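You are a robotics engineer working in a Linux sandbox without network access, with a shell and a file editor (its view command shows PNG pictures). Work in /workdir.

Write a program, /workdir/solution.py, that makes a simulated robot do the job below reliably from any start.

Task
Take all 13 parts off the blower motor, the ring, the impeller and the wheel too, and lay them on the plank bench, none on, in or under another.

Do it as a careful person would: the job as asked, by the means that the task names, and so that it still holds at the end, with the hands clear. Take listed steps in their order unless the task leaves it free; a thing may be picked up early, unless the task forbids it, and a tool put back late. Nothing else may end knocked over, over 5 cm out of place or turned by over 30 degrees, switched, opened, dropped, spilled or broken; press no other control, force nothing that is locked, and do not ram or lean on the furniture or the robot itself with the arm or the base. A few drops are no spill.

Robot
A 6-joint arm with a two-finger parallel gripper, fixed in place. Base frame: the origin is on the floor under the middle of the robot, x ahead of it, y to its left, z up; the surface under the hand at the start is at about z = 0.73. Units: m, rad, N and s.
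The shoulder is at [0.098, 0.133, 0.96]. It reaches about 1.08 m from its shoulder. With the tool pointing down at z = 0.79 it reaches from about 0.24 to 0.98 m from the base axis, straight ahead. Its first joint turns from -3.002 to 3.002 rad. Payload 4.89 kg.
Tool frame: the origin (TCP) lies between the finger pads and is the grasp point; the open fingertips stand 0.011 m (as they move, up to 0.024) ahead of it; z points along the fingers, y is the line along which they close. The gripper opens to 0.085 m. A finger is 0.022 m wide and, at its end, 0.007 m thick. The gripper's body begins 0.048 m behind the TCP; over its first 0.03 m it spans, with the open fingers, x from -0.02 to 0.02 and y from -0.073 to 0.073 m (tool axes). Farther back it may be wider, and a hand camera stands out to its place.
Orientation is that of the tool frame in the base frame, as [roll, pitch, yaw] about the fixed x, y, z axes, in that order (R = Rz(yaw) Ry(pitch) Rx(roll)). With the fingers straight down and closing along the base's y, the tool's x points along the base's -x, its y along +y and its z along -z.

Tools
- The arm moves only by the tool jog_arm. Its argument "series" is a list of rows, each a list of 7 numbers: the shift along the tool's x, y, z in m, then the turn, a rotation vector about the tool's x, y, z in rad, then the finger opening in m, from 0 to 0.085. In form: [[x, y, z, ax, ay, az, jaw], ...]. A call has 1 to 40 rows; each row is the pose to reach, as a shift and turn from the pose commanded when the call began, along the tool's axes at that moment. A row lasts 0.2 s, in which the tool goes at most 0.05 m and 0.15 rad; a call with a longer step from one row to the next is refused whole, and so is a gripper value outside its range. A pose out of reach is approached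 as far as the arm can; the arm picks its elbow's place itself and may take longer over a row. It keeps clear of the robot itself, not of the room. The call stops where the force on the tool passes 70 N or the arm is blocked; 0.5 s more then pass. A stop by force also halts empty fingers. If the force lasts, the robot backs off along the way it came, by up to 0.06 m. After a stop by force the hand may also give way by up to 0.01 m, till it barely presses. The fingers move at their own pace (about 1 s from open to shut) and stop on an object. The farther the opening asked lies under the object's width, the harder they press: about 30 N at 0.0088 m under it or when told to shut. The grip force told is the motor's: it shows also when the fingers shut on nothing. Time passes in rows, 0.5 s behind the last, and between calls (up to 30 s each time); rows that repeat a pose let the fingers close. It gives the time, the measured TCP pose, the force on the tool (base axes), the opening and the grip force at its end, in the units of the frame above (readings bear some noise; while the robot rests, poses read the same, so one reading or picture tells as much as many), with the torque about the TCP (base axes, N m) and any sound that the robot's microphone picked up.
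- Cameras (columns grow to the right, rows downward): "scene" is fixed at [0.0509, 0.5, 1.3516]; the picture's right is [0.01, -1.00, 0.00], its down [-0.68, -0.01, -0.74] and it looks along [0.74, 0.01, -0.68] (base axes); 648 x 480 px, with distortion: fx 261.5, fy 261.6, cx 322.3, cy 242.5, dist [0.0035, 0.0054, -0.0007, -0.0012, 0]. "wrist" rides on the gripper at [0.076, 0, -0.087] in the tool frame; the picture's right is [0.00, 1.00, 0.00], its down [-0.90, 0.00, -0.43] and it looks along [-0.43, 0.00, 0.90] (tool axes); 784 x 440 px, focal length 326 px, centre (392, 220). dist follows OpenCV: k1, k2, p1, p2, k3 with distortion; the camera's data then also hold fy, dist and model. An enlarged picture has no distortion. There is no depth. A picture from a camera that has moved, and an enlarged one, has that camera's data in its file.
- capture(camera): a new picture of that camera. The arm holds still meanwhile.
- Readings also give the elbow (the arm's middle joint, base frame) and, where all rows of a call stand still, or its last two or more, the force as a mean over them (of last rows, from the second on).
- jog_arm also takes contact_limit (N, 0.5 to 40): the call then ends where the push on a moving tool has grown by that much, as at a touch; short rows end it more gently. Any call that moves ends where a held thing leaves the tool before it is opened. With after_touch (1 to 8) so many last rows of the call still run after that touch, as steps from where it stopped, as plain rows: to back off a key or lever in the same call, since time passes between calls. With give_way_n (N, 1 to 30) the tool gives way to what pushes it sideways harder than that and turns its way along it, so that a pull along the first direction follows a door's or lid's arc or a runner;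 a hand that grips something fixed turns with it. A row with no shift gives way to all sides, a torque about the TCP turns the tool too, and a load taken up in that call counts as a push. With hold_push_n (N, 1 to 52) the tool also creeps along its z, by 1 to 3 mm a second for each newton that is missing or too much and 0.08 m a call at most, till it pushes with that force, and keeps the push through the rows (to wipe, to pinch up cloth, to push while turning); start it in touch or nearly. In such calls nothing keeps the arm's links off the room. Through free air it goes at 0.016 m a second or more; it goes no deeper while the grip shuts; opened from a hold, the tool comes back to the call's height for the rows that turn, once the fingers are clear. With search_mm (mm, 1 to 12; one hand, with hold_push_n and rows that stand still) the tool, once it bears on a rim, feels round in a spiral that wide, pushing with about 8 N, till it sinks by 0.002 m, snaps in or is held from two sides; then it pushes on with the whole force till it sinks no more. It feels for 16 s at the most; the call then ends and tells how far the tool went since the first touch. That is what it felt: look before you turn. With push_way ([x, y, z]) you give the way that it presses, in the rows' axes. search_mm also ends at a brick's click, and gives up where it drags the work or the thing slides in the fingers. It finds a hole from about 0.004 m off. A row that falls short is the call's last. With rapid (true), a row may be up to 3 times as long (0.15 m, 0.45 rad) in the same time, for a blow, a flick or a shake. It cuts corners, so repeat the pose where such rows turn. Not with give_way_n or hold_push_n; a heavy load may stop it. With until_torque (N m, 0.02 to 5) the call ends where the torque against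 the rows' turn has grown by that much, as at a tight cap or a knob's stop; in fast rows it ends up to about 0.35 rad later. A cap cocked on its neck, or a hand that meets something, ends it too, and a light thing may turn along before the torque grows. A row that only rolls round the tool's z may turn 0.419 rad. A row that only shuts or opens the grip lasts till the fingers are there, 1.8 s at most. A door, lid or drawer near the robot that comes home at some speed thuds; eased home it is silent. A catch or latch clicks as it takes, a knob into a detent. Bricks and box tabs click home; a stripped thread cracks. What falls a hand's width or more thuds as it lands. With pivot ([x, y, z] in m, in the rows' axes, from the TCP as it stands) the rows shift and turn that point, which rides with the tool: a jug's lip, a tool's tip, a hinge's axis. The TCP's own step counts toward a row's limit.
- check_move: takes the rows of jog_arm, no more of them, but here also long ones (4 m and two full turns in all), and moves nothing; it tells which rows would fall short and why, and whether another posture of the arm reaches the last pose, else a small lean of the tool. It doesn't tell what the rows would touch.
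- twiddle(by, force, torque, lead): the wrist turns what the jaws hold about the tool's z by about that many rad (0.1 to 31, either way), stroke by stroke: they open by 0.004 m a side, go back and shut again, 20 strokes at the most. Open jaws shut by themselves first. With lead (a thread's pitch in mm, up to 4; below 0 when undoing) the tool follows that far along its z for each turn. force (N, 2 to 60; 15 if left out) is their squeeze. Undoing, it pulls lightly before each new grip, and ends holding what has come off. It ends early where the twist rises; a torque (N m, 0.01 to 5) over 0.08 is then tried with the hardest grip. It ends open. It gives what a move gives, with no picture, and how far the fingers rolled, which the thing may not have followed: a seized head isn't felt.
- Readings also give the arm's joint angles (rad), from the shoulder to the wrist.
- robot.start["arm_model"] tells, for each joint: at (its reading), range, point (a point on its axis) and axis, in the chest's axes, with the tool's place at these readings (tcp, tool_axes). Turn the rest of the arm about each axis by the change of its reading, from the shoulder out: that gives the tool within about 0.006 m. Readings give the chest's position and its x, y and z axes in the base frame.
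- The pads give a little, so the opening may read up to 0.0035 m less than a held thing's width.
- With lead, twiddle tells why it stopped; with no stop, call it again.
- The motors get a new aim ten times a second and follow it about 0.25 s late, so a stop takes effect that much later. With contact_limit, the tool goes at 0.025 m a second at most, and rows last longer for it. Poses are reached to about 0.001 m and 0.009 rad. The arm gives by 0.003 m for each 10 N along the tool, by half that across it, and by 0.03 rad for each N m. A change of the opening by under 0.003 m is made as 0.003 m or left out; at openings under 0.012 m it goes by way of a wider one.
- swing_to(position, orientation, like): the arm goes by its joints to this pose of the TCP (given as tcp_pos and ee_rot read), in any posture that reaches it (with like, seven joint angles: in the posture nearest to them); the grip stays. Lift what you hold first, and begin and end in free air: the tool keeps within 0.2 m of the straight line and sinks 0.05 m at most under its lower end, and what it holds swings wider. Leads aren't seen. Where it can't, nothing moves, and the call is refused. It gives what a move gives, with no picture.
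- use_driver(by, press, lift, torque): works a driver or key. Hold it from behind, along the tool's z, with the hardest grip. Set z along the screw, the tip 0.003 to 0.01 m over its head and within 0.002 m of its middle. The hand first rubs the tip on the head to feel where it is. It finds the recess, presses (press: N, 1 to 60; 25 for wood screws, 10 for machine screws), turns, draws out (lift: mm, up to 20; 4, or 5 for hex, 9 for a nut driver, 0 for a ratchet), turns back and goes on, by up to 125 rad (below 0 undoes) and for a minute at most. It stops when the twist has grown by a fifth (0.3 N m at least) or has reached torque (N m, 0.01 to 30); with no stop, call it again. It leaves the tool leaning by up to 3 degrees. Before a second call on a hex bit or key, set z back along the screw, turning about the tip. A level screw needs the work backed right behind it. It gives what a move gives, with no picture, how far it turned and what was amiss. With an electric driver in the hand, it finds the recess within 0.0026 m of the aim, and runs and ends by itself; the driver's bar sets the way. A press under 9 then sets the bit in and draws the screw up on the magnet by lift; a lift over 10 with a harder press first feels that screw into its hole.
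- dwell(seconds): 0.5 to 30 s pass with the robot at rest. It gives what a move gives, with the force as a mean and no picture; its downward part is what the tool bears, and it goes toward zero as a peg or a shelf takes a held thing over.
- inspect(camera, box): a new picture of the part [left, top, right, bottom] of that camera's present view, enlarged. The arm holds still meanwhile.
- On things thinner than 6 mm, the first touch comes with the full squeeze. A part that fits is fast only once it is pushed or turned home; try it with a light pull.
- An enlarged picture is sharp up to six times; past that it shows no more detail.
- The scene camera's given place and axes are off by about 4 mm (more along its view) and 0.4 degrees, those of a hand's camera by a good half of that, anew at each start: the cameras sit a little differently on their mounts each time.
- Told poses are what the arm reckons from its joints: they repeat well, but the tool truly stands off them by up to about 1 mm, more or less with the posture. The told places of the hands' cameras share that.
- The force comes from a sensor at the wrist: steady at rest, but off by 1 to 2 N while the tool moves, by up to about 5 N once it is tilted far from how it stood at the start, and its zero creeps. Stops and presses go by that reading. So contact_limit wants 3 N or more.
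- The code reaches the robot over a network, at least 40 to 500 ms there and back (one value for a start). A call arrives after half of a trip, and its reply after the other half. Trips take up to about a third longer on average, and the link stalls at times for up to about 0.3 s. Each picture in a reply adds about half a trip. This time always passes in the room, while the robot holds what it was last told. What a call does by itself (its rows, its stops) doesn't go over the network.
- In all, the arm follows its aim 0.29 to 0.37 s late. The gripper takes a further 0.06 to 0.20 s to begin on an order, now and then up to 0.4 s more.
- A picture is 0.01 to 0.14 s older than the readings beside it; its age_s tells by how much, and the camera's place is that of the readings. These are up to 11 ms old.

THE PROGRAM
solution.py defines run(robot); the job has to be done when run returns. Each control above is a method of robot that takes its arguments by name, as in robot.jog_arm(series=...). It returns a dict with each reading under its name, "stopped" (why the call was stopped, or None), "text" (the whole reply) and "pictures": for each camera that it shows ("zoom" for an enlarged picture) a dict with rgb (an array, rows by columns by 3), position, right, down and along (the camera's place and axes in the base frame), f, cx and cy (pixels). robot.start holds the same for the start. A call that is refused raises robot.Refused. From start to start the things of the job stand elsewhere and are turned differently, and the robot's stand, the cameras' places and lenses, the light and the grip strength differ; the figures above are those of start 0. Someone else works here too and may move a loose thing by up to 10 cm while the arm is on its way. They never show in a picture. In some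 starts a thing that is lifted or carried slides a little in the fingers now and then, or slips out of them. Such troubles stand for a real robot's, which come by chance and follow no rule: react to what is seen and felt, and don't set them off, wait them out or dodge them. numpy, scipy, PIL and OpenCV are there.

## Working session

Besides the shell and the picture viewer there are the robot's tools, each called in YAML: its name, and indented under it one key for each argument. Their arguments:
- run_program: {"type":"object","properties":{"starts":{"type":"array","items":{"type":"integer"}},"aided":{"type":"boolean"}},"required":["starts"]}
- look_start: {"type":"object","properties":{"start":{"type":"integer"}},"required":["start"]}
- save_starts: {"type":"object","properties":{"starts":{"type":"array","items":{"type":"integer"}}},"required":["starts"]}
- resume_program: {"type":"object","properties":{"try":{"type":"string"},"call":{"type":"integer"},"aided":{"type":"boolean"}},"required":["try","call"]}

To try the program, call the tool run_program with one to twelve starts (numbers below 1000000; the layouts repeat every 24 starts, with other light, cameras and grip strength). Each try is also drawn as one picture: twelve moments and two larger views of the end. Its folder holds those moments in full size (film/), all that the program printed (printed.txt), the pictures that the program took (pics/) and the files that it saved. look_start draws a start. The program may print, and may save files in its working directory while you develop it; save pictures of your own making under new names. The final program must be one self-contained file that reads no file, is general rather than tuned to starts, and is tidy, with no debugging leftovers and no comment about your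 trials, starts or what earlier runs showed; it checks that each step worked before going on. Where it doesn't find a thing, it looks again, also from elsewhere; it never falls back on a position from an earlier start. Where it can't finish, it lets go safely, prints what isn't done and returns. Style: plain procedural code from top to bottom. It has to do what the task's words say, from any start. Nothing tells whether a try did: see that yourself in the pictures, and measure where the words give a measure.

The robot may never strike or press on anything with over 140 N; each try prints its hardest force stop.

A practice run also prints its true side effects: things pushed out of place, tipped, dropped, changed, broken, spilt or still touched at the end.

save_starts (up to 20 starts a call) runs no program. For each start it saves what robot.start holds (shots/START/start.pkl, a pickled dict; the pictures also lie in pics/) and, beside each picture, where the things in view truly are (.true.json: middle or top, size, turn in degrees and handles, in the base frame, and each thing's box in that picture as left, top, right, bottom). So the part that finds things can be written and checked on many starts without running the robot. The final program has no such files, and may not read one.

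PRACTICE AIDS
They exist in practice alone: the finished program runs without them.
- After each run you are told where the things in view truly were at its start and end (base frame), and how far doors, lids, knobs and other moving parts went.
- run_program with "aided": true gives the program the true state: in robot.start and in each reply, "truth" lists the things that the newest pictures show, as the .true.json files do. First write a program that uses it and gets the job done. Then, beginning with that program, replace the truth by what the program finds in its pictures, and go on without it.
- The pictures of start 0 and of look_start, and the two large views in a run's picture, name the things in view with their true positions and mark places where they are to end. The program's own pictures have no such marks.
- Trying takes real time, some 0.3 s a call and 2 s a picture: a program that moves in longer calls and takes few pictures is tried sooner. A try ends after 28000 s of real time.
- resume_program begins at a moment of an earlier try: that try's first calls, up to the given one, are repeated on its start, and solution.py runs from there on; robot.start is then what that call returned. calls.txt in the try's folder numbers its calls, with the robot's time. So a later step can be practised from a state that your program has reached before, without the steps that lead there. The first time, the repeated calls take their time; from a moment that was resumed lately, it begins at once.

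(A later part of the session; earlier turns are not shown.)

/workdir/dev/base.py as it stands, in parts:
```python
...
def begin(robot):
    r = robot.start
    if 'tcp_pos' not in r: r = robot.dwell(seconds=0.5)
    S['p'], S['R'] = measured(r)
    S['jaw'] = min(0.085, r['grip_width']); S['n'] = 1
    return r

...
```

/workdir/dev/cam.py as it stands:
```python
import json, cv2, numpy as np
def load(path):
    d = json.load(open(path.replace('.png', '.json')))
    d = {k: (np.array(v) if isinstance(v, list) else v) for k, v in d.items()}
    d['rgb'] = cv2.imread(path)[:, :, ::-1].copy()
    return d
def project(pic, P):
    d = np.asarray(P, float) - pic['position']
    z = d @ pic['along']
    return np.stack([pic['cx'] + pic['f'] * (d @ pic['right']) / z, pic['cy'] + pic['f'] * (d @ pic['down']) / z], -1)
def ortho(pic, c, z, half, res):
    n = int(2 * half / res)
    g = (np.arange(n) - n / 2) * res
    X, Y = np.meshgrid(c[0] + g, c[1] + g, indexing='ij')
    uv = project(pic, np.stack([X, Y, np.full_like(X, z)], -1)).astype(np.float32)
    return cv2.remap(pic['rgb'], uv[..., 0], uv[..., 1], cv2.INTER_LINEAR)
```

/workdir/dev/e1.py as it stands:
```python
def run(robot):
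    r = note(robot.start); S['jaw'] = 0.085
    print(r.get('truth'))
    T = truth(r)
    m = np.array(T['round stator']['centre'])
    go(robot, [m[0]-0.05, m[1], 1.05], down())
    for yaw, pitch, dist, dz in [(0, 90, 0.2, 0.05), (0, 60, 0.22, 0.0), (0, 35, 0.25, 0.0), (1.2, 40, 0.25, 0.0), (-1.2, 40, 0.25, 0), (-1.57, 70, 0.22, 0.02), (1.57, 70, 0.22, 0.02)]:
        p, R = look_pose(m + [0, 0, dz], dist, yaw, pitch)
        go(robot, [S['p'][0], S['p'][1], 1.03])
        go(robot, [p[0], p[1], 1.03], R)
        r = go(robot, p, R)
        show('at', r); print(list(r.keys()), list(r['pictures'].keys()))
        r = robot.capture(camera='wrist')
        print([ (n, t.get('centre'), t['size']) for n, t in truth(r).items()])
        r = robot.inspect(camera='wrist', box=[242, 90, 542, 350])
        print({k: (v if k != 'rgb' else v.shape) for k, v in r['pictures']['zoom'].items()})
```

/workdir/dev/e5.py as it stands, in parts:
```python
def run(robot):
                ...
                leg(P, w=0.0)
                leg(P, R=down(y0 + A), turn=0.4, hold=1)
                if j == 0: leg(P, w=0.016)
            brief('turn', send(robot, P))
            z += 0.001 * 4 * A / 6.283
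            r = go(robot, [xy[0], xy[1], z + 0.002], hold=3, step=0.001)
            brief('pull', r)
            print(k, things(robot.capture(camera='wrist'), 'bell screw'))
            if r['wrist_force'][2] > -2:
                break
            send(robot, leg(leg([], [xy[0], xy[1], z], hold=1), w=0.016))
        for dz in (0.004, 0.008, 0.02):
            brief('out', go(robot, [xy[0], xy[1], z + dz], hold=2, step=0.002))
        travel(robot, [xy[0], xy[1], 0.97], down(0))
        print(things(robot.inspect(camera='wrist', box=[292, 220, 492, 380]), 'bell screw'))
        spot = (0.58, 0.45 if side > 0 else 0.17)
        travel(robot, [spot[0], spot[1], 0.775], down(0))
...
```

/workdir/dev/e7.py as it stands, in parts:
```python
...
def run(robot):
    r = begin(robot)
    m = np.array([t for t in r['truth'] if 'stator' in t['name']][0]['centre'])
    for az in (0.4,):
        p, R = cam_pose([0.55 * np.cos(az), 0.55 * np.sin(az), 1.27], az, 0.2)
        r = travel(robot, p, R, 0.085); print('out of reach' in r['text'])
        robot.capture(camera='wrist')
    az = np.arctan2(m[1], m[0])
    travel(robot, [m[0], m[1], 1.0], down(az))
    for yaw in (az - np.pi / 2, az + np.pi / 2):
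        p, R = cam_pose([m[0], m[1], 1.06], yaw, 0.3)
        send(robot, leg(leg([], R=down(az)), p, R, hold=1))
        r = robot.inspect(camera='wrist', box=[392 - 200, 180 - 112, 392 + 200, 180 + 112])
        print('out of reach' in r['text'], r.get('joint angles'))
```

View /workdir/pics/a.png

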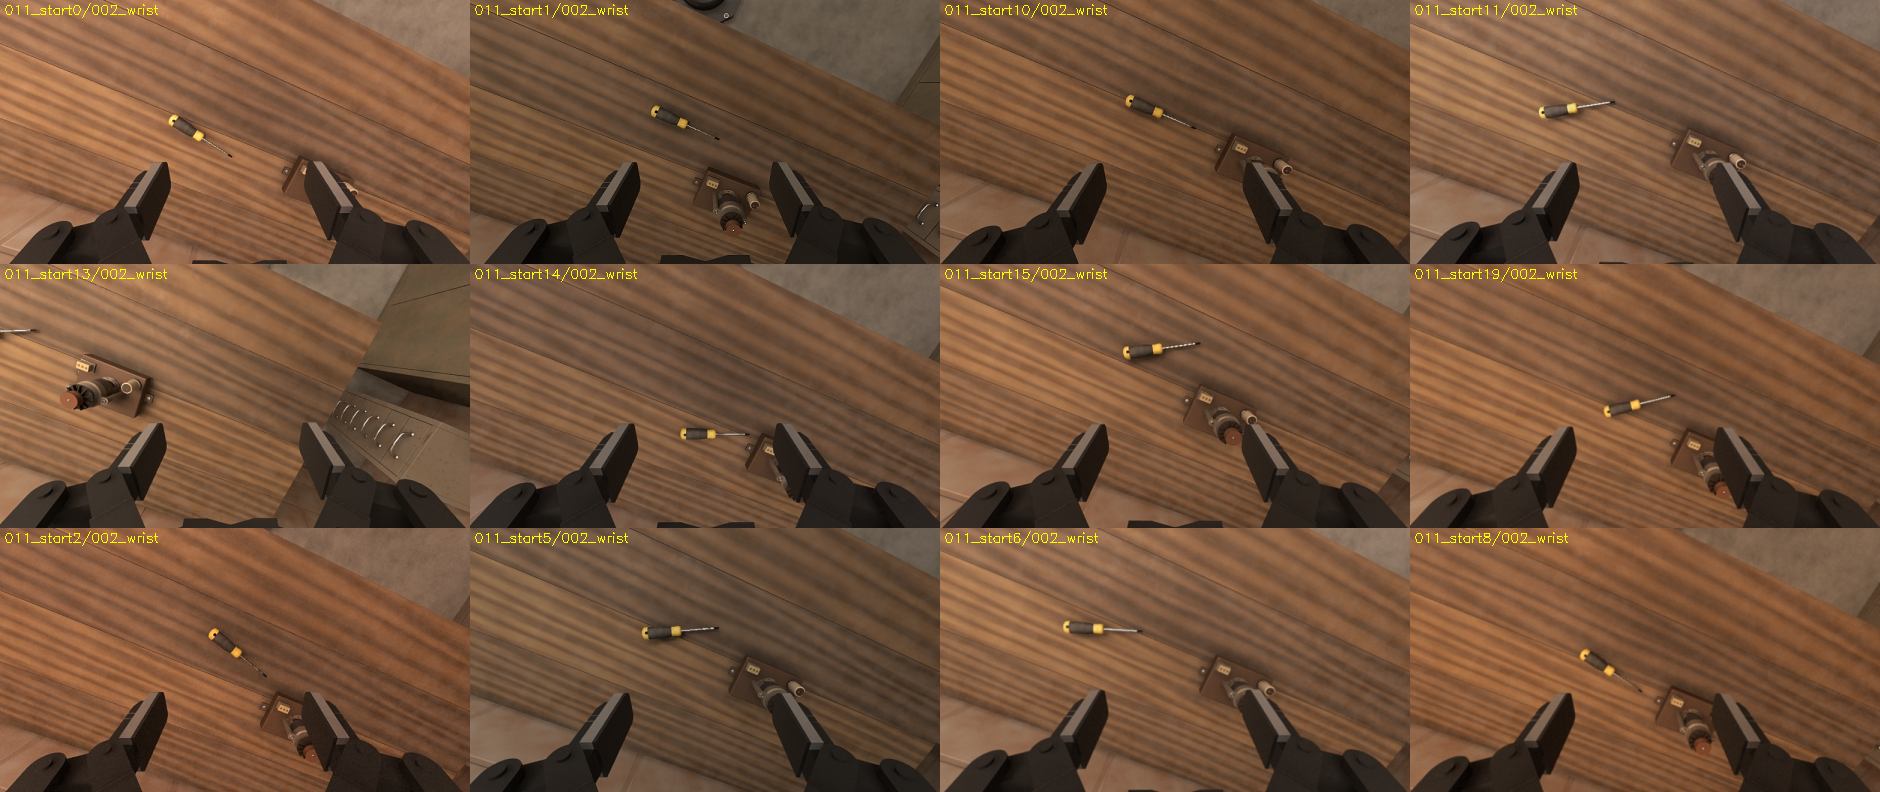

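View /workdir/pics/b.png

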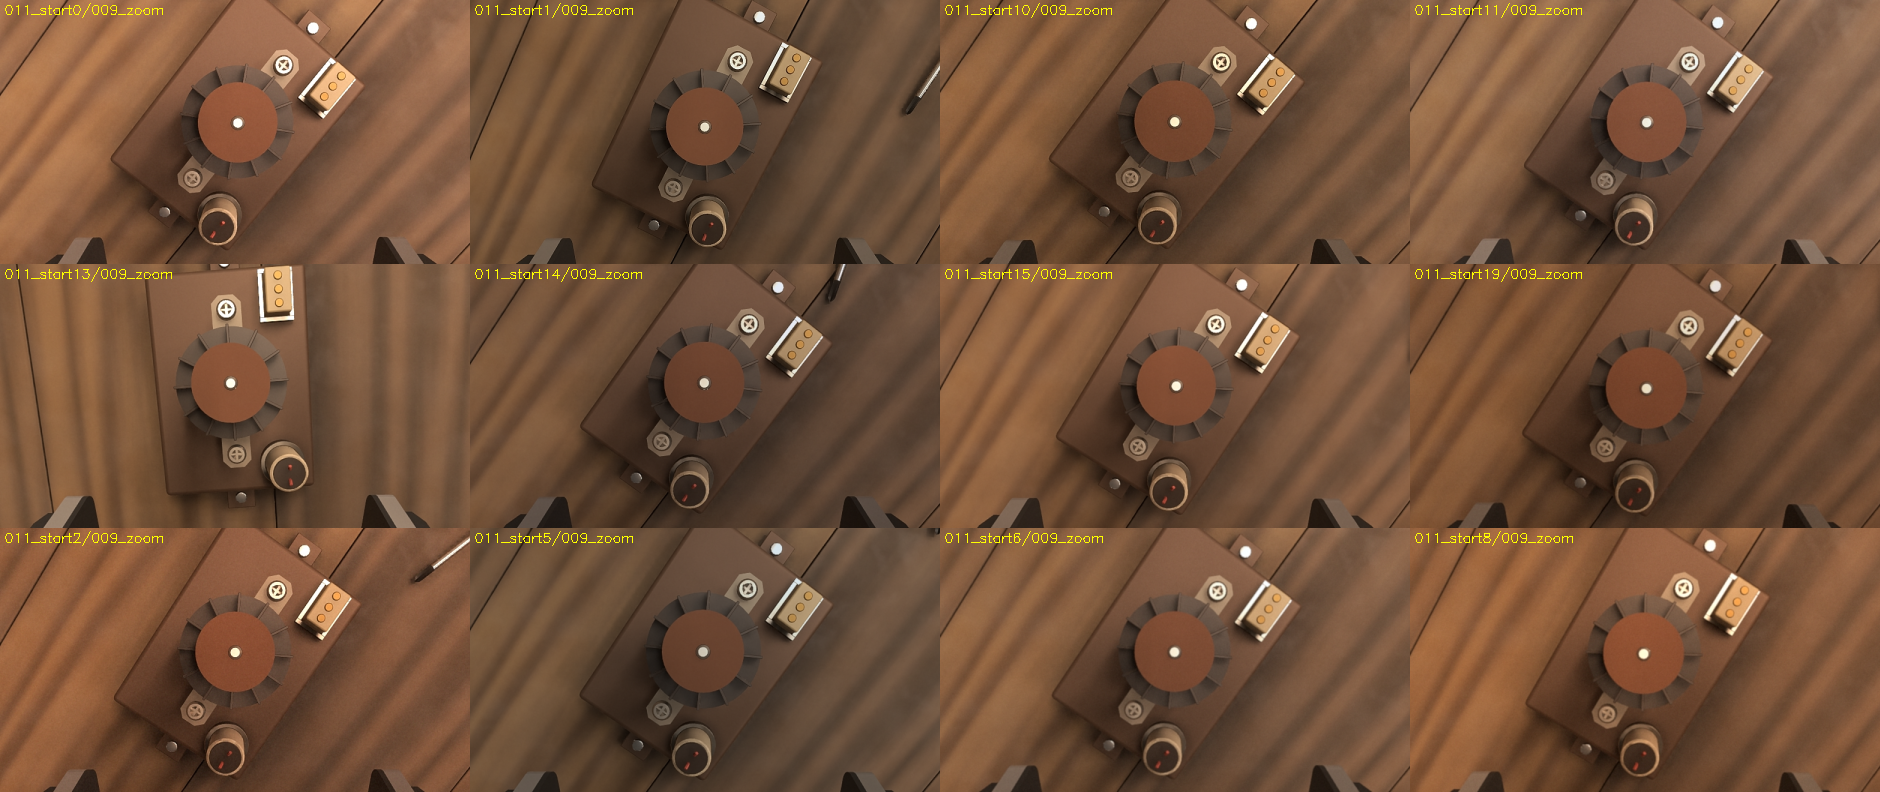

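```bash
cd /workdir; cat > dev/fit.py <<'E'
import sys, glob, json; sys.path.insert(0,'/workdir/dev')
from cam import *
from scipy.optimize import minimize
from scipy.ndimage import map_coordinates
def circle(x,y,z,r,n):
    a=np.arange(n)*2*np.pi/n
    N=np.c_[np.cos(a),np.sin(a),0*a]
    return np.c_[np.array([x,y,z])+r*N,N]
def rect(x,y,z,hx,hy,n):
    t=np.linspace(-0.8,0.8,n); o=[]
    for s in(-1,1):
        o+=[[x+s*hx,y+k*hy,z,s,0,0] for k in t]+[[x+k*hx,y+s*hy,z,0,s,0] for k in t]
    return np.array(o)
def logim(pic,s): return cv2.GaussianBlur(np.log(pic['rgb'].astype(np.float32)+8),(0,0),s)
def sample(im,uv):
    sh=uv.shape[:-1]; uv=uv.reshape(-1,2)
    return np.stack([map_coordinates(im[...,c],[uv[:,1],uv[:,0]],order=1,mode='nearest') for c in range(3)],-1).reshape(*sh,3)
def score(pic,im,E,q,gap):
    c,s=np.cos(q[3]),np.sin(q[3]); R=np.array([[c,-s,0],[s,c,0],[0,0,1]])
    P=E[:,:3]@R.T+q[:3]; N=E[:,3:]@R.T*gap
    d=sample(im,project(pic,P+N))-sample(im,project(pic,P-N))
    ch=d-d.mean(-1,keepdims=True)
    return np.sqrt(np.sqrt(d.mean(-1)**2+6*(ch**2).sum(-1))).mean()
M={0:(.68,.55),1:(.78,.4),2:(.73,.5),5:(.63,.45),6:(.63,.45),8:(.73,.45),10:(.63,.5),11:(.63,.45),13:(.73,-.05),14:(.73,.55),15:(.63,.4),19:(.73,.5)}
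def fit(pic,E,q,levels=((3,0.001),(1.2,0.0004))):
    sc=np.array([.001,.001,.002,.01])
    for s,gap in levels:
        im=logim(pic,s)
        r=minimize(lambda v:-score(pic,im,E,q+v*sc,gap),np.zeros(4),method='Nelder-Mead',options=dict(initial_simplex=np.vstack([np.zeros(4),np.eye(4)]),xatol=0.02,fatol=1e-4))
        q=q+r.x*sc
    return q,-r.fun
if __name__=='__main__':
    F={'wheel':(circle,[0,0,.165,.017],48),'shaft':(circle,[0,0,.167,.002],12),'cap':(circle,[-.034,.062,.073,.0105],24),'s1':(circle,[0,.0395,.119,.0052],16),'s2':(circle,[0,-.0395,.119,.0052],16),
       'conn':(rect,[-.036,-.062,.056,.009,.015],6),'base':(rect,[0,0,.033,.059,.084],12),'imp':(circle,[0,0,.137,.027],24)}
    for it in range(2):
        E=np.vstack([f(*p,n) for f,p,n in F.values()])
        V=[]
        for s,m in M.items():
            qs=[]
            for n in('006','009'):
                pic=load(f'/workdir/runs/011_start{s}/pics/{n}_zoom.png')
                q,sc=fit(pic,E,np.array([*m,.73,0]),((6,.002),(3,.001),(1.2,.0004)))
                V.append((pic,logim(pic,1.2),q)); qs.append(q-[*m,.73,0])
            if it: print(s,np.round(1000*qs[0],1),np.round(1000*qs[1],1),'mean',np.round(500*(qs[0]+qs[1]),1),round(sc,2))
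        for k,(f,p,n) in F.items():
            p=np.array(p,float)
            r=minimize(lambda v:-sum(score(pic,im,f(*(p+v*.001),n),q,.0004) for pic,im,q in V),np.zeros(len(p)),method='Nelder-Mead',options=dict(initial_simplex=np.vstack([np.zeros(len(p)),np.eye(len(p))*.5]),xatol=0.03,fatol=1e-3))
            if it: print(k,np.round(1000*p+r.x,1),round(-r.fun/24,2))
            if k in('base','imp','cap','conn','shaft'): F[k]=(f,p+r.x*.001,n)
E
python3 dev/fit.py
```

```text
0 [ 1.6  0.6  2.  -4.9] [ 0.1 -1.1  2.7 -1.7] mean [ 0.8 -0.3  2.3 -3.3] 0.61
1 [-0.2 -0.2 -3.4  8.4] [-0.4  2.6 -2.5 -6.7] mean [-0.3  1.2 -2.9  0.8] 0.61
2 [-0.4 -0.7  2.1 -2.5] [-0.6  1.3  2.1 -4.1] mean [-0.5  0.3  2.1 -3.3] 0.62
5 [ -1.6  -1.1   6.1 -23.4] [ 0.9  0.8  6.8 -6. ] mean [ -0.3  -0.2   6.5 -14.7] 0.6
6 [ -0.4   0.6   1.1 -21. ] [ 0.1  0.1  2.3 -3.4] mean [ -0.1   0.3   1.7 -12.2] 0.57
8 [ -0.6  -0.7   3.4 -21.7] [ 0.4  1.7  4.1 -5.7] mean [ -0.1   0.5   3.7 -13.7] 0.58
10 [ -0.5  -0.3   3.6 -20.8] [ 1.1 -0.2  3.6 -4.2] mean [  0.3  -0.2   3.6 -12.5] 0.61
11 [  1.1   0.2   1.5 -10. ] [-0.8 -0.3  1.7 -7.2] mean [ 0.1 -0.1  1.6 -8.6] 0.59
13 [-2.   1.1  0.7 -2.5] [ 1.6 -2.2  0.4 -0.8] mean [-0.2 -0.5  0.6 -1.7] 0.61
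14 [-1.6  2.1  2.7 -1.3] [ 1.1 -0.9  2.5 -3.1] mean [-0.3  0.6  2.6 -2.2] 0.6
15 [-0.3  0.8  0.7 -7.5] [-0.1 -0.5  0.6 -8.8] mean [-0.2  0.1  0.7 -8.2] 0.6
19 [ -0.8   1.3   4.9 -19. ] [-0.7  0.6  4.6 -9.4] mean [ -0.8   0.9   4.7 -14.2] 0.59
wheel [ 1.000e-01 -0.000e+00  1.888e+02  1.440e+01] 0.77
shaft [ 0.000e+00 -1.000e-01  1.909e+02  1.800e+00] 1.03
cap [-29.3  53.1 112.2   9.5] 0.65
s1 [ -0.6  39.4 119.2   4.8] 0.6
s2 [  0.3 -39.1 119.3   4.4] 0.91
conn [-29.  -50.1 108.2   7.5  11.8] 0.71
base [-3.000e-01 -1.000e-01  1.794e+02  2.920e+01  4.200e+01] 0.42
imp [ 1.000e-01 -1.000e-01  1.925e+02  1.980e+01] 0.45
```

```bash
cd /workdir; cat > dev/fit2.py <<'E'
from fit import *
F={'wheel':(circle,[0,0,.165,.017],64,[3]),'shaft':(circle,[0,0,.167,.0021],12,[3]),'cap':(circle,[-.034,.062,.073,.0107],32,[2,3]),
   'capo':(circle,[-.034,.062,.073,.013],24,[2]),
   's1':(circle,[0,.0395,.119,.0046],16,[1,3]),'s2':(circle,[0,-.0395,.119,.0046],16,[1,3]),
   'conn':(rect,[-.036,-.062,.056,.009,.015],6,[2,3]),'base':(rect,[0,0,.034,.059,.084],16,[3,4]),
   'd0':(circle,[-.036,-.062,.057,.003],8,[2,3]),'d1':(circle,[-.036,-.071,.057,.003],8,[1,3]),'d2':(circle,[-.036,-.053,.057,.003],8,[1,3]),
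   'b1':(circle,[0,.092,.006,.0042],12,[1,3]),'b2':(circle,[0,-.092,.006,.0042],12,[1,3])}
for it in range(3):
    E=np.vstack([f(*p,n) for f,p,n,_ in F.values()])
    V=[]
    for s,m in M.items():
        qs=[]
        for n in('006','009'):
            pic=load(f'/workdir/runs/011_start{s}/pics/{n}_zoom.png')
            q,sc=fit(pic,E,np.array([*m,.73,0]),((5,.002),(2.5,.001),(1.2,.0004)))
            V.append((pic,logim(pic,1.2),q)); qs.append(q-[*m,.73,0])
        if it==2: print(s,np.round(1000*qs[0],1),np.round(1000*qs[1],1),'mean',np.round(500*(qs[0]+qs[1]),1),round(sc,2))
    for k,(f,p,n,free) in F.items():
        p=np.array(p,float); B=np.eye(len(p))[free]*.001
        r=minimize(lambda v:-sum(score(pic,im,f(*(p+v@B),n),q,.0004) for pic,im,q in V),np.zeros(len(B)),method='Nelder-Mead',options=dict(initial_simplex=np.vstack([np.zeros(len(B)),np.eye(len(B))*.5]),xatol=0.03,fatol=1e-3))
        if it==2: print(k,np.round(1000*(p+r.x@B),1),round(-r.fun/24,2))
        if k not in('wheel',): F[k]=(f,p+r.x@B,n,free)
o=[]
for pic,im,q in V[6:8]:
    c,s=np.cos(q[3]),np.sin(q[3]); R=np.array([[c,-s,0],[s,c,0],[0,0,1]])
    I=cv2.resize(pic['rgb'][:,:,::-1],None,fx=2,fy=2)
    for u,v in project(pic,E[:,:3]@R.T+q[:3]): cv2.circle(I,(int(2*u+1),int(2*v+1)),1,(0,255,0),-1)
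    o.append(I[:,350:1200])
cv2.imwrite('/workdir/pics/a.png',np.hstack(o))
E
cd dev; python3 fit2.py
```

```text
0 [1.8 0.7 1.3 2.9] [ 0.2 -1.1  1.7  3.5] mean [ 1.  -0.2  1.5  3.2] 0.69
1 [-0.6 -0.3 -3.2  2.1] [-0.1  2.8 -3.2  2.1] mean [-0.3  1.3 -3.2  2.1] 0.68
2 [-0.3 -0.6  1.   2.7] [-0.4  1.4  1.1  2.3] mean [-0.4  0.4  1.   2.5] 0.71
5 [-1.9 -0.9  5.8 -0.2] [ 1.1  0.7  6.  -0.7] mean [-0.4 -0.1  5.9 -0.5] 0.66
6 [-0.5  0.9  1.3  1.6] [0.3 0.1 1.2 2.9] mean [-0.1  0.5  1.2  2.2] 0.61
8 [-0.9 -0.5  3.  -0.8] [0.6 1.7 3.  0.4] mean [-0.2  0.6  3.  -0.2] 0.62
10 [-0.9 -0.   3.4  2.6] [ 1.3 -0.1  2.9  4.1] mean [ 0.2 -0.1  3.2  3.3] 0.69
11 [ 1.3  0.3  0.5 -1.5] [-0.7 -0.4  0.7 -1.7] mean [ 0.3 -0.   0.6 -1.6] 0.66
13 [-1.9  1.2 -0.3  3.9] [ 1.9 -2.3 -0.5  4. ] mean [-0.  -0.5 -0.4  4. ] 0.7
14 [-1.5  2.2  1.6  4.2] [ 1.3 -0.9  1.7  4.8] mean [-0.1  0.6  1.7  4.5] 0.69
15 [-0.2  0.8 -0.5 -2. ] [ 0.  -0.5 -0.4 -2.6] mean [-0.1  0.2 -0.5 -2.3] 0.68
19 [-1.   1.5  3.9 -4.3] [-0.6  0.6  3.5 -3.4] mean [-0.8  1.1  3.7 -3.9] 0.65
wheel [  0.    0.  165.   16.9] 0.73
shaft [  0.   0. 167.   2.] 0.97
cap [-34.   62.   77.7  11. ] 0.66
capo [-34.   62.   76.1  13. ] 0.58
s1 [  0.   39.1 119.    4.3] 0.74
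s2 [  0.  -39.4 119.    4.4] 0.92
conn [-36.  -62.   54.   10.4  15. ] 0.7
base [ 0.   0.  34.  59.1 82.3] 0.37
d0 [-36.  -62.   56.3   3.1] 0.74
d1 [-36.  -70.7  57.    3.1] 0.74
d2 [-36.  -52.8  57.    3.1] 0.73
b1 [ 0.  93.1  6.  -0. ] 0.71
b2 [  0.  -93.7   6.    0. ] 0.73
```

View /workdir/pics/a.png

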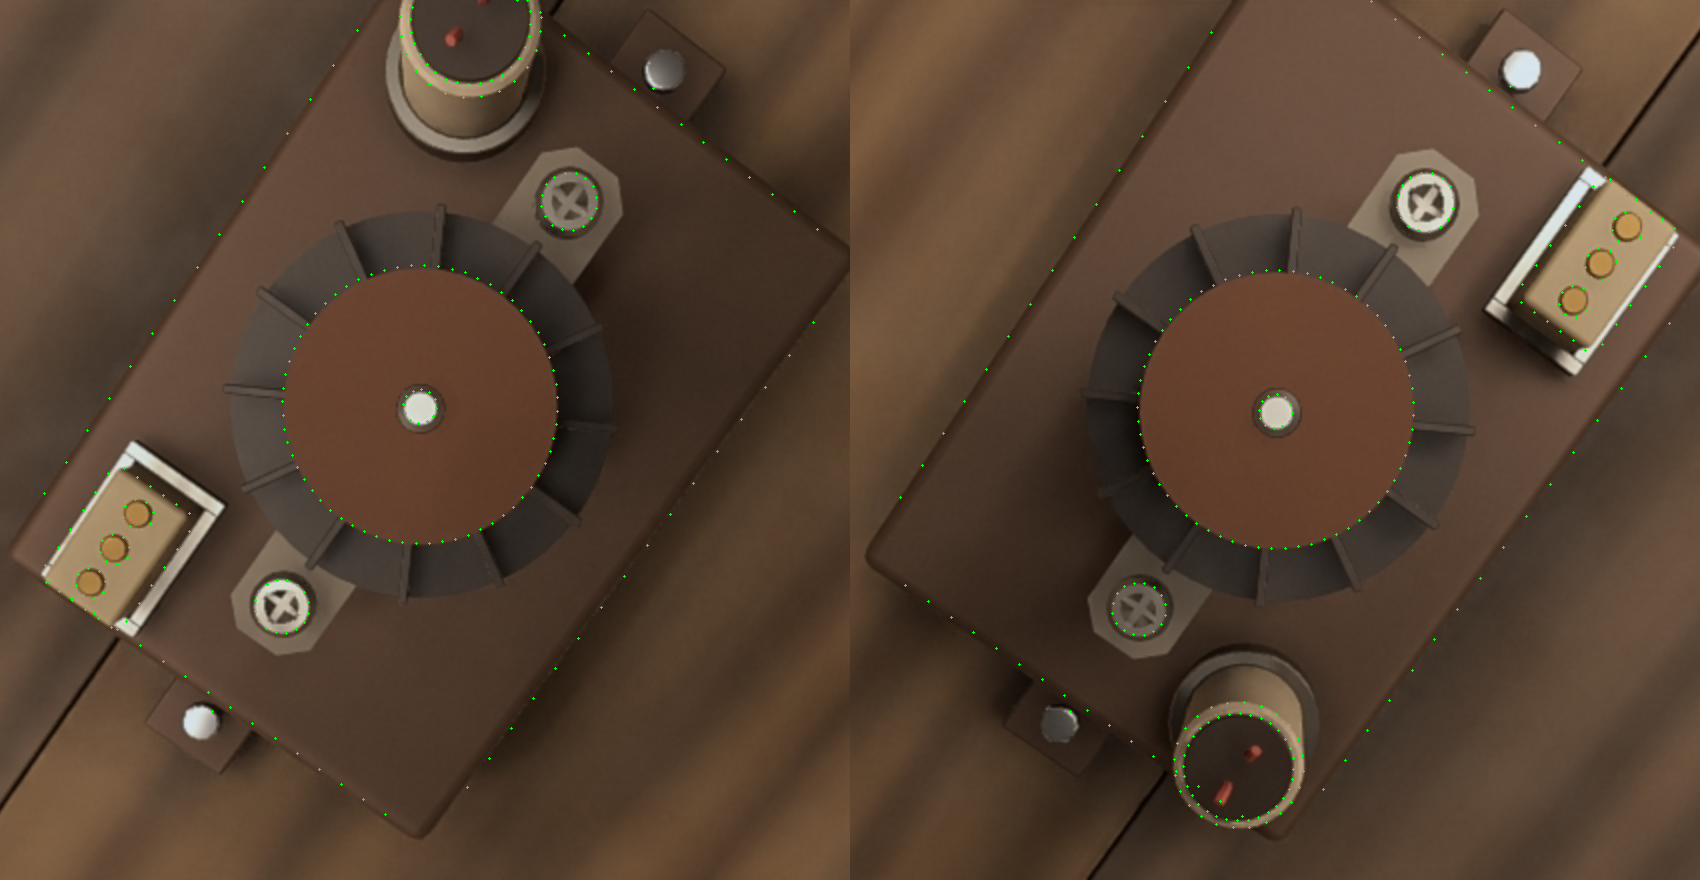

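```bash
cd /workdir; grep -n "" runs/010_start9/calls.txt | sed -n '305,314p'; cat > dev/p1_core.py <<'E'
"""Takes the 13 parts off the blower motor and lays them apart on the bench.

Places on the motor are given in its own frame: the origin lies on the bench top under the shaft,
x points away from the side with the capacitor and the connector, y toward the capacitor, z up.
"""
from types import SimpleNamespace

import cv2
import numpy as np
from scipy import ndimage
from scipy.optimize import minimize
from scipy.spatial.transform import Rotation

BENCH_GUESS = 0.73
OPEN = 0.085
EYE = np.array([0.076, 0.0, -0.087])         # the wrist camera in the tool frame
SHOULDER_OFFSET = 0.133                      # the arm's plane passes this far left of the base axis
REACH = (0.33, 0.93)                         # radii at which parts are laid down
SHAFT_TOP = 0.167
QUARTER = np.pi / 2

# The open fingers in the wrist picture (left one; the right one is its mirror image).
FINGER_OUTLINE = np.array([(240, 256), (299, 256), (299, 320), (268, 420), (392, 420), (392, 440),
                           (0, 440), (0, 415), (55, 358), (140, 340), (215, 275)])
CLOSE_BOX = [182, 20, 602, 256]              # the part of the wrist picture that is free of fingers
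CLOSE_LEAN = 0.2                             # with this lean, that part looks straight down


# ---------------------------------------------------------------- moving the arm

def spin(angle):
    return Rotation.from_euler("z", angle).as_matrix()


def hand_axes(yaw, lean=0.0):
    """Fingers down, closing across the heading yaw; a positive lean swings them to the camera's side."""
    return spin(yaw) @ np.diag([-1.0, 1.0, -1.0]) @ Rotation.from_euler("y", lean).as_matrix()


def heading(axes):
    return np.arctan2(-axes[0, 1], axes[1, 1])


def wrap(angle, period=2 * np.pi):
    return (angle + period / 2) % period - period / 2


def bearing(point):
    return np.arctan2(point[1], point[0])


def neutral_yaw(point):
    """The heading at which the last joint stands in the middle of its range."""
    return bearing(point) - np.arcsin(SHOULDER_OFFSET / max(np.hypot(point[0], point[1]), 0.3))


def easy_yaw(yaw, point):
    """Of the two headings that close the fingers along the same line, the one nearer to neutral."""
    neutral = neutral_yaw(point)
    return neutral + wrap(yaw - neutral, np.pi)


def tip_ahead(opening):
    """How far the fingertips stand ahead of the TCP; the fingers swing on links 57.5 mm long."""
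    return np.sqrt(0.0575 ** 2 - (0.037 - (OPEN - opening) / 2) ** 2) - 0.033


def turn_between(a, b):
    return Rotation.from_matrix(a.T @ b).as_rotvec()


def read(job, reply):
    job.at = np.array(reply["tcp_pos"], float)
    job.at_axes = Rotation.from_euler("xyz", reply["ee_rot"]).as_matrix()
    job.width = reply["grip_width"]
    job.force = np.array(reply["wrist_force"], float)


def leg(job, path, to=None, axes=None, jaw=None, step=0.045, turn=0.14, wait=0):
    """Extends a path, a list of (position, axes, opening), by a straight piece. None keeps a value."""
    start, start_axes, start_jaw = path[-1] if path else job.aim
    end = start if to is None else np.array([a if b is None else b for a, b in zip(start, to)], float)
    swing = np.zeros(3) if axes is None else turn_between(start_axes, axes)
    count = int(np.ceil(max(1, np.linalg.norm(end - start) / step, np.linalg.norm(swing) / turn)))
    for share in np.arange(1, count + 1) / count:
        path.append((start + share * (end - start), start_axes @ Rotation.from_rotvec(share * swing).as_matrix(),
                     start_jaw if jaw is None else jaw))
    path.extend([path[-1]] * wait)
    return path


def aim_after_stop(job, path):
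    """The commanded pose after a stop: the point of the path at which the tool stands."""
    best, least = (job.at, job.at_axes, path[-1][2]), 0.003
    for (a, a_axes, _), (b, b_axes, jaw) in zip(path, path[1:]):
        share = np.clip((job.at - a) @ (b - a) / max((b - a) @ (b - a), 1e-12), 0, 1)
        point = a + share * (b - a)
        axes = a_axes @ Rotation.from_rotvec(share * turn_between(a_axes, b_axes)).as_matrix()
        miss = np.linalg.norm(point - job.at) + 0.1 * np.linalg.norm(turn_between(axes, job.at_axes))
        if miss < least:
            best, least = (point, axes, jaw), miss
    return best


def follow(job, path, **limits):
    """Runs a path and tells whether the arm got to its end.

    Rows count from the commanded pose, which is not told. job.aim keeps it, and is drawn toward
    the readings whenever the tool stands free.
    """
    for first in range(0, len(path), 40):
        piece = path[first:first + 40]
        start, start_axes, _ = job.aim
        rows = [[*map(float, start_axes.T @ (point - start)), *map(float, turn_between(start_axes, axes)), float(jaw)]
                for point, axes, jaw in piece]
        reply = job.robot.jog_arm(series=rows, **limits)
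        read(job, reply)
        if reply["stopped"] or "out of reach" in reply["text"]:
            job.aim, job.readings = aim_after_stop(job, [job.aim] + piece), 2
            return False
        point, axes, jaw = piece[-1]
        if np.linalg.norm(job.force - job.idle_force) < 1.5:
            job.readings = min(job.readings + 1, 6)
            point = point + (job.at - point) / job.readings
            axes = axes @ Rotation.from_rotvec(turn_between(axes, job.at_axes) / job.readings).as_matrix()
        job.aim = (point, axes, jaw)
    return True


def move(job, to=None, axes=None, jaw=None, step=0.045, wait=0, **limits):
    return follow(job, leg(job, [], to, axes, jaw, step, wait=wait), **limits)


def travel(job, to, axes, jaw=None):
    """Goes up, across above everything, and down to a pose. Turns go by way of the neutral heading."""
    start, start_axes, _ = job.aim
    height = max(job.safe_z, min(start[2], to[2]))
    path = leg(job, [], [None, None, height]) if start[2] < height - 0.001 else []
    over = np.array([to[0], to[1], max(height, to[2])])
    yaw_from = neutral_yaw(start) + wrap(heading(start_axes) - neutral_yaw(start))
    yaw_to = neutral_yaw(to) + wrap(heading(axes) - neutral_yaw(to))
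    if abs(yaw_to - yaw_from) > 2.5:
        middle = (over + (path[-1][0] if path else start)) / 2
        leg(job, path, middle, hand_axes((yaw_from + yaw_to) / 2), jaw)
    leg(job, path, over, axes, jaw, wait=1)
    if to[2] < over[2] - 0.001:
        leg(job, path, to, step=0.035, wait=1)
    arrived = follow(job, path)
    if arrived:
        job.idle_force = job.force
    return arrived


def feel_down(job, z, limit=3.0, step=0.002):
    """Lowers the tool to z and tells whether it touched something on the way."""
    return not move(job, [None, None, z], step=step, contact_limit=limit)


# ---------------------------------------------------------------- pictures

def look_from(job, eye, axes, box=None):
    """Brings the wrist camera to eye and takes a picture, with the camera's place corrected."""
    travel(job, np.asarray(eye) - axes @ EYE, axes, OPEN)
    if box is None:
        picture = dict(job.robot.capture(camera="wrist")["pictures"]["wrist"])
    else:
        picture = dict(job.robot.inspect(camera="wrist", box=box)["pictures"]["zoom"])
    picture["position"] = np.array(picture["position"], float) + job.at_axes @ job.eye_error
    picture["tool_axes"] = job.at_axes
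    picture["log"] = np.log(picture["rgb"].astype(np.float32) + 8)
    picture["clear"] = np.ones(picture["rgb"].shape[:2], np.float32)
    if box is None:
        mirrored = FINGER_OUTLINE * (-1, 1) + (784, 0)
        cv2.fillPoly(picture["clear"], [FINGER_OUTLINE.astype(np.int32), mirrored.astype(np.int32)], 0.0)
    return picture


def project(picture, points):
    rays = np.asarray(points) - picture["position"]
    depth = np.maximum(rays @ picture["along"], 1e-3)
    return (np.float32(picture["cx"] + picture["f"] * (rays @ picture["right"]) / depth),
            np.float32(picture["cy"] + picture["f"] * (rays @ picture["down"]) / depth))


def sample(picture, image, points):
    """The values of an image of that picture at a 2-D array of points in the room."""
    return cv2.remap(image, *project(picture, points), cv2.INTER_LINEAR, borderMode=cv2.BORDER_CONSTANT)


def blur(image, sigma):
    return cv2.GaussianBlur(image, (0, 0), sigma)


def level_grid(centre, half, cell, z):
    steps = np.arange(-half, half + cell / 2, cell)
    x, y = np.meshgrid(centre[0] + steps, centre[1] + steps, indexing="ij")
    return np.dstack([x, y, np.full_like(x, z)])


def ring_mean(image, cell, inner, outer):
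    reach = int(np.ceil(outer / cell))
    radius = np.hypot(*np.mgrid[-reach:reach + 1, -reach:reach + 1]) * cell
    kernel = np.float32((radius >= inner) & (radius <= outer))
    return cv2.filter2D(image, -1, kernel / kernel.sum())


# ---------------------------------------------------------------- finding the motor

def circle_edge(x, y, z, radius, count):
    angles = np.arange(count) * 2 * np.pi / count
    normals = np.c_[np.cos(angles), np.sin(angles), np.zeros(count)]
    return np.c_[np.array([x, y, z]) + radius * normals, normals]


# Edges that show from above, as rows of point and normal.
AXIS_EDGES = np.vstack([circle_edge(0, 0, 0.165, 0.0169, 64), circle_edge(0, 0, SHAFT_TOP, 0.002, 12)])
SIDE_EDGES = np.vstack([circle_edge(-0.034, 0.062, 0.0772, 0.011, 32), circle_edge(-0.034, 0.062, 0.0762, 0.013, 24),
                        circle_edge(0, 0.0393, 0.119, 0.0044, 20), circle_edge(0, -0.0393, 0.119, 0.0044, 20),
                        *[circle_edge(-0.036, y, 0.0567, 0.0031, 10) for y in (-0.053, -0.062, -0.071)]])


def wheel_candidates(picture):
    """Places where a rust-red disc sits on a grey one at the wheel's height, the likeliest first."""
    cell = 0.002
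    grid = level_grid(picture["position"], 0.6, cell, BENCH_GUESS + 0.165)
    redness = picture["log"][..., 0] - picture["log"][..., 1]
    seen = ndimage.minimum_filter(sample(picture, picture["clear"], grid), 21) > 0.99
    top = sample(picture, redness, grid)
    around = ndimage.median_filter(top[::4, ::4], 21)
    around = cv2.resize(around, top.shape[::-1])
    disc = ring_mean(top, cell, 0.005, 0.014)
    below = sample(picture, redness, grid - (0, 0, 0.027))
    greyness = ring_mean(np.maximum(around - below, 0), cell, 0.018, 0.027)
    score = np.where(seen, np.minimum(disc - around, greyness), 0)
    peaks = np.argwhere((score == ndimage.maximum_filter(score, 31)) & (score > 0.04))
    return [grid[i, j] for i, j in sorted(peaks, key=lambda peak: -score[tuple(peak)])[:2]]


def edge_scores(picture, image, edges, poses, gap):
    """How well the edges show for each motor pose (x, y, z, yaw)."""
    poses = np.atleast_2d(poses)
    turns = Rotation.from_euler("z", poses[:, 3:]).as_matrix().reshape(-1, 3, 3)
    points = np.einsum("pij,ej->pei", turns, edges[:, :3]) + poses[:, None, :3]
    normals = np.einsum("pij,ej->pei", turns, edges[:, 3:]) * gap
    change = sample(picture, image, points + normals) - sample(picture, image, points - normals)
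    light = change.mean(-1)
    colour = ((change - light[..., None]) ** 2).sum(-1)
    return np.minimum((light ** 2 + 6 * colour) ** 0.25, 1.0).mean(-1)


def fit_motor(picture, guess):
    """The motor's pose (x, y, z, yaw) in a close picture from above, and the worse of its edges' scores."""
    rough = blur(picture["log"], 2.5)
    places = level_grid(guess, 0.025, 0.001, BENCH_GUESS).reshape(-1, 3)
    poses = np.c_[places, np.zeros(len(places))]
    pose = poses[np.argmax(edge_scores(picture, rough, AXIS_EDGES, poses, 0.001))]
    poses = np.array([pose + (0, 0, rise, yaw) for rise in np.arange(-0.012, 0.013, 0.004)
                      for yaw in np.arange(-np.pi, np.pi, 0.01)])
    pose = poses[np.argmax(edge_scores(picture, rough, SIDE_EDGES, poses, 0.001))]
    edges = np.vstack([AXIS_EDGES, SIDE_EDGES])
    unit = np.array([0.001, 0.001, 0.002, 0.01])
    for image, gap in ((rough, 0.001), (blur(picture["log"], 1.1), 0.0004)):
        found = minimize(lambda v: -edge_scores(picture, image, edges, pose + v * unit, gap)[0], np.zeros(4),
                         method="Nelder-Mead", options={"initial_simplex": np.eye(5, 4, -1), "xatol": 0.02})
        pose = pose + found.x * unit
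    return pose, min(edge_scores(picture, image, part, pose, gap)[0] for part in (AXIS_EDGES, SIDE_EDGES))


def locate_motor(job, guess):
    """Fits the motor from two opposite headings, which also tells how the camera sits, and feels its height."""
    poses, axes = [], []
    for side in (-QUARTER, QUARTER):
        eye = (guess[0], guess[1], BENCH_GUESS + 0.37)
        picture = look_from(job, eye, hand_axes(bearing(guess) + side, CLOSE_LEAN), CLOSE_BOX)
        pose, score = fit_motor(picture, guess)
        if score < 0.5:
            return False
        poses.append(pose)
        axes.append(picture["tool_axes"])
        guess = pose[:2]
    if np.linalg.norm(poses[0][:3] - poses[1][:3]) > 0.02 or abs(wrap(poses[0][3] - poses[1][3])) > 0.05:
        return False
    centre = (poses[0][:3] + poses[1][:3]) / 2
    top = centre[2] + SHAFT_TOP + tip_ahead(0.0)
    travel(job, [centre[0], centre[1], top + 0.015], hand_axes(neutral_yaw(centre) + QUARTER), 0.0)
    if not feel_down(job, top - 0.015, step=0.001):
        return False
    centre[2] = job.at[2] - tip_ahead(0.0) - SHAFT_TOP
    job.origin, job.yaw = centre, poses[0][3] + wrap(poses[1][3] - poses[0][3]) / 2
    job.eye_error = np.mean([turn.T @ (centre - pose[:3]) for turn, pose in zip(axes, poses)], axis=0)
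    return True


def find_motor(job):
    for radius in (0.63, 0.42):
        for angle in (0.55, 0.0, -0.55, 1.1, -1.1):
            eye = (radius * np.cos(angle), radius * np.sin(angle), BENCH_GUESS + 0.54)
            for guess in wheel_candidates(look_from(job, eye, hand_axes(angle, -0.15))):
                if REACH[0] < np.hypot(guess[0], guess[1]) < 0.98 and locate_motor(job, guess):
                    return True
    return False


def in_room(job, point):
    """A point of the motor's frame in the base frame."""
    return np.asarray(point, float) @ spin(job.yaw).T + job.origin


def new_job(robot):
    job = SimpleNamespace(robot=robot, readings=1, eye_error=np.zeros(3), safe_z=BENCH_GUESS + 0.23)
    read(job, robot.start)
    job.aim = (job.at, job.at_axes, min(job.width, OPEN))
    job.idle_force = job.force
    return job
E
cat > dev/t1.py <<'E'
import sys,time; sys.path.insert(0,'/workdir/dev')
from cam import load
from p1_core import *
from fit import M
def prep(p,zoom):
    p['log']=np.log(p['rgb'].astype(np.float32)+8); p['clear']=np.ones(p['rgb'].shape[:2],np.float32)
    if not zoom: cv2.fillPoly(p['clear'],[FINGER_OUTLINE.astype(np.int32),(FINGER_OUTLINE*(-1,1)+(784,0)).astype(np.int32)],0.)
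    return p
if __name__=='__main__':
  for s,m in M.items():
    t=time.time()
    c=wheel_candidates(prep(load(f'/workdir/runs/011_start{s}/pics/002_wrist.png'),0))
    t1=time.time()
    pose,sc=fit_motor(prep(load(f'/workdir/runs/011_start{s}/pics/009_zoom.png'),1),np.array(m)+[0.012,-0.009])
    _,bad=fit_motor(prep(load(f'/workdir/runs/011_start{s}/pics/009_zoom.png'),1),np.array(m)+[0.06,-0.05])
    print(s,[np.round(1000*(k[:2]-m)).tolist() for k in c],np.round(1000*(pose-[*m,.73,0]),1),round(sc,2),round(bad,2),round(t1-t,1),round(time.time()-t1,1))
E
python3 dev/t1.py
```

```text
305:305 687.1 s jog_arm
306:306 690.4 s jog_arm
307:307 692.3 s jog_arm
308:308 692.5 s capture
309:309 694.9 s jog_arm
310:310 703.9 s jog_arm
311:311 712.2 s jog_arm
312:312 714.5 s jog_arm
313:313 716.2 s jog_arm
314:314 720.7 s jog_arm
0 [] [ 0.1 -1.1  1.4  2.6] 0.79 0.1 0.2 0.5
1 [[-23.0, -17.0]] [-0.2  2.7 -3.7  0.6] 0.78 0.14 0.1 0.5
2 [] [-0.4  1.3  1.1  1.5] 0.79 0.17 0.2 0.5
5 [] [ 1.   0.8  5.8 -0.7] 0.75 0.14 0.1 0.4
6 [] [0.3 0.1 1.2 1.7] 0.67 0.18 0.1 0.4
8 [[-7.0, -29.0]] [0.6 1.8 3.  0. ] 0.69 0.2 0.1 0.4
10 [] [ 1.2 -0.2  2.6  2.5] 0.77 0.17 0.1 0.4
11 [] [-0.7 -0.3  0.7 -2.1] 0.74 0.18 0.1 0.4
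13 [[-17.0, 13.0]] [ 1.9 -2.3 -0.6  3.7] 0.8 0.15 0.1 0.5
14 [] [ 1.3 -0.9  1.6  3.2] 0.8 0.14 0.1 0.5
15 [] [ 0.  -0.6 -0.3 -3.5] 0.77 0.16 0.1 0.4
19 [] [-0.6  0.6  3.6 -4.3] 0.71 0.16 0.1 0.4
```

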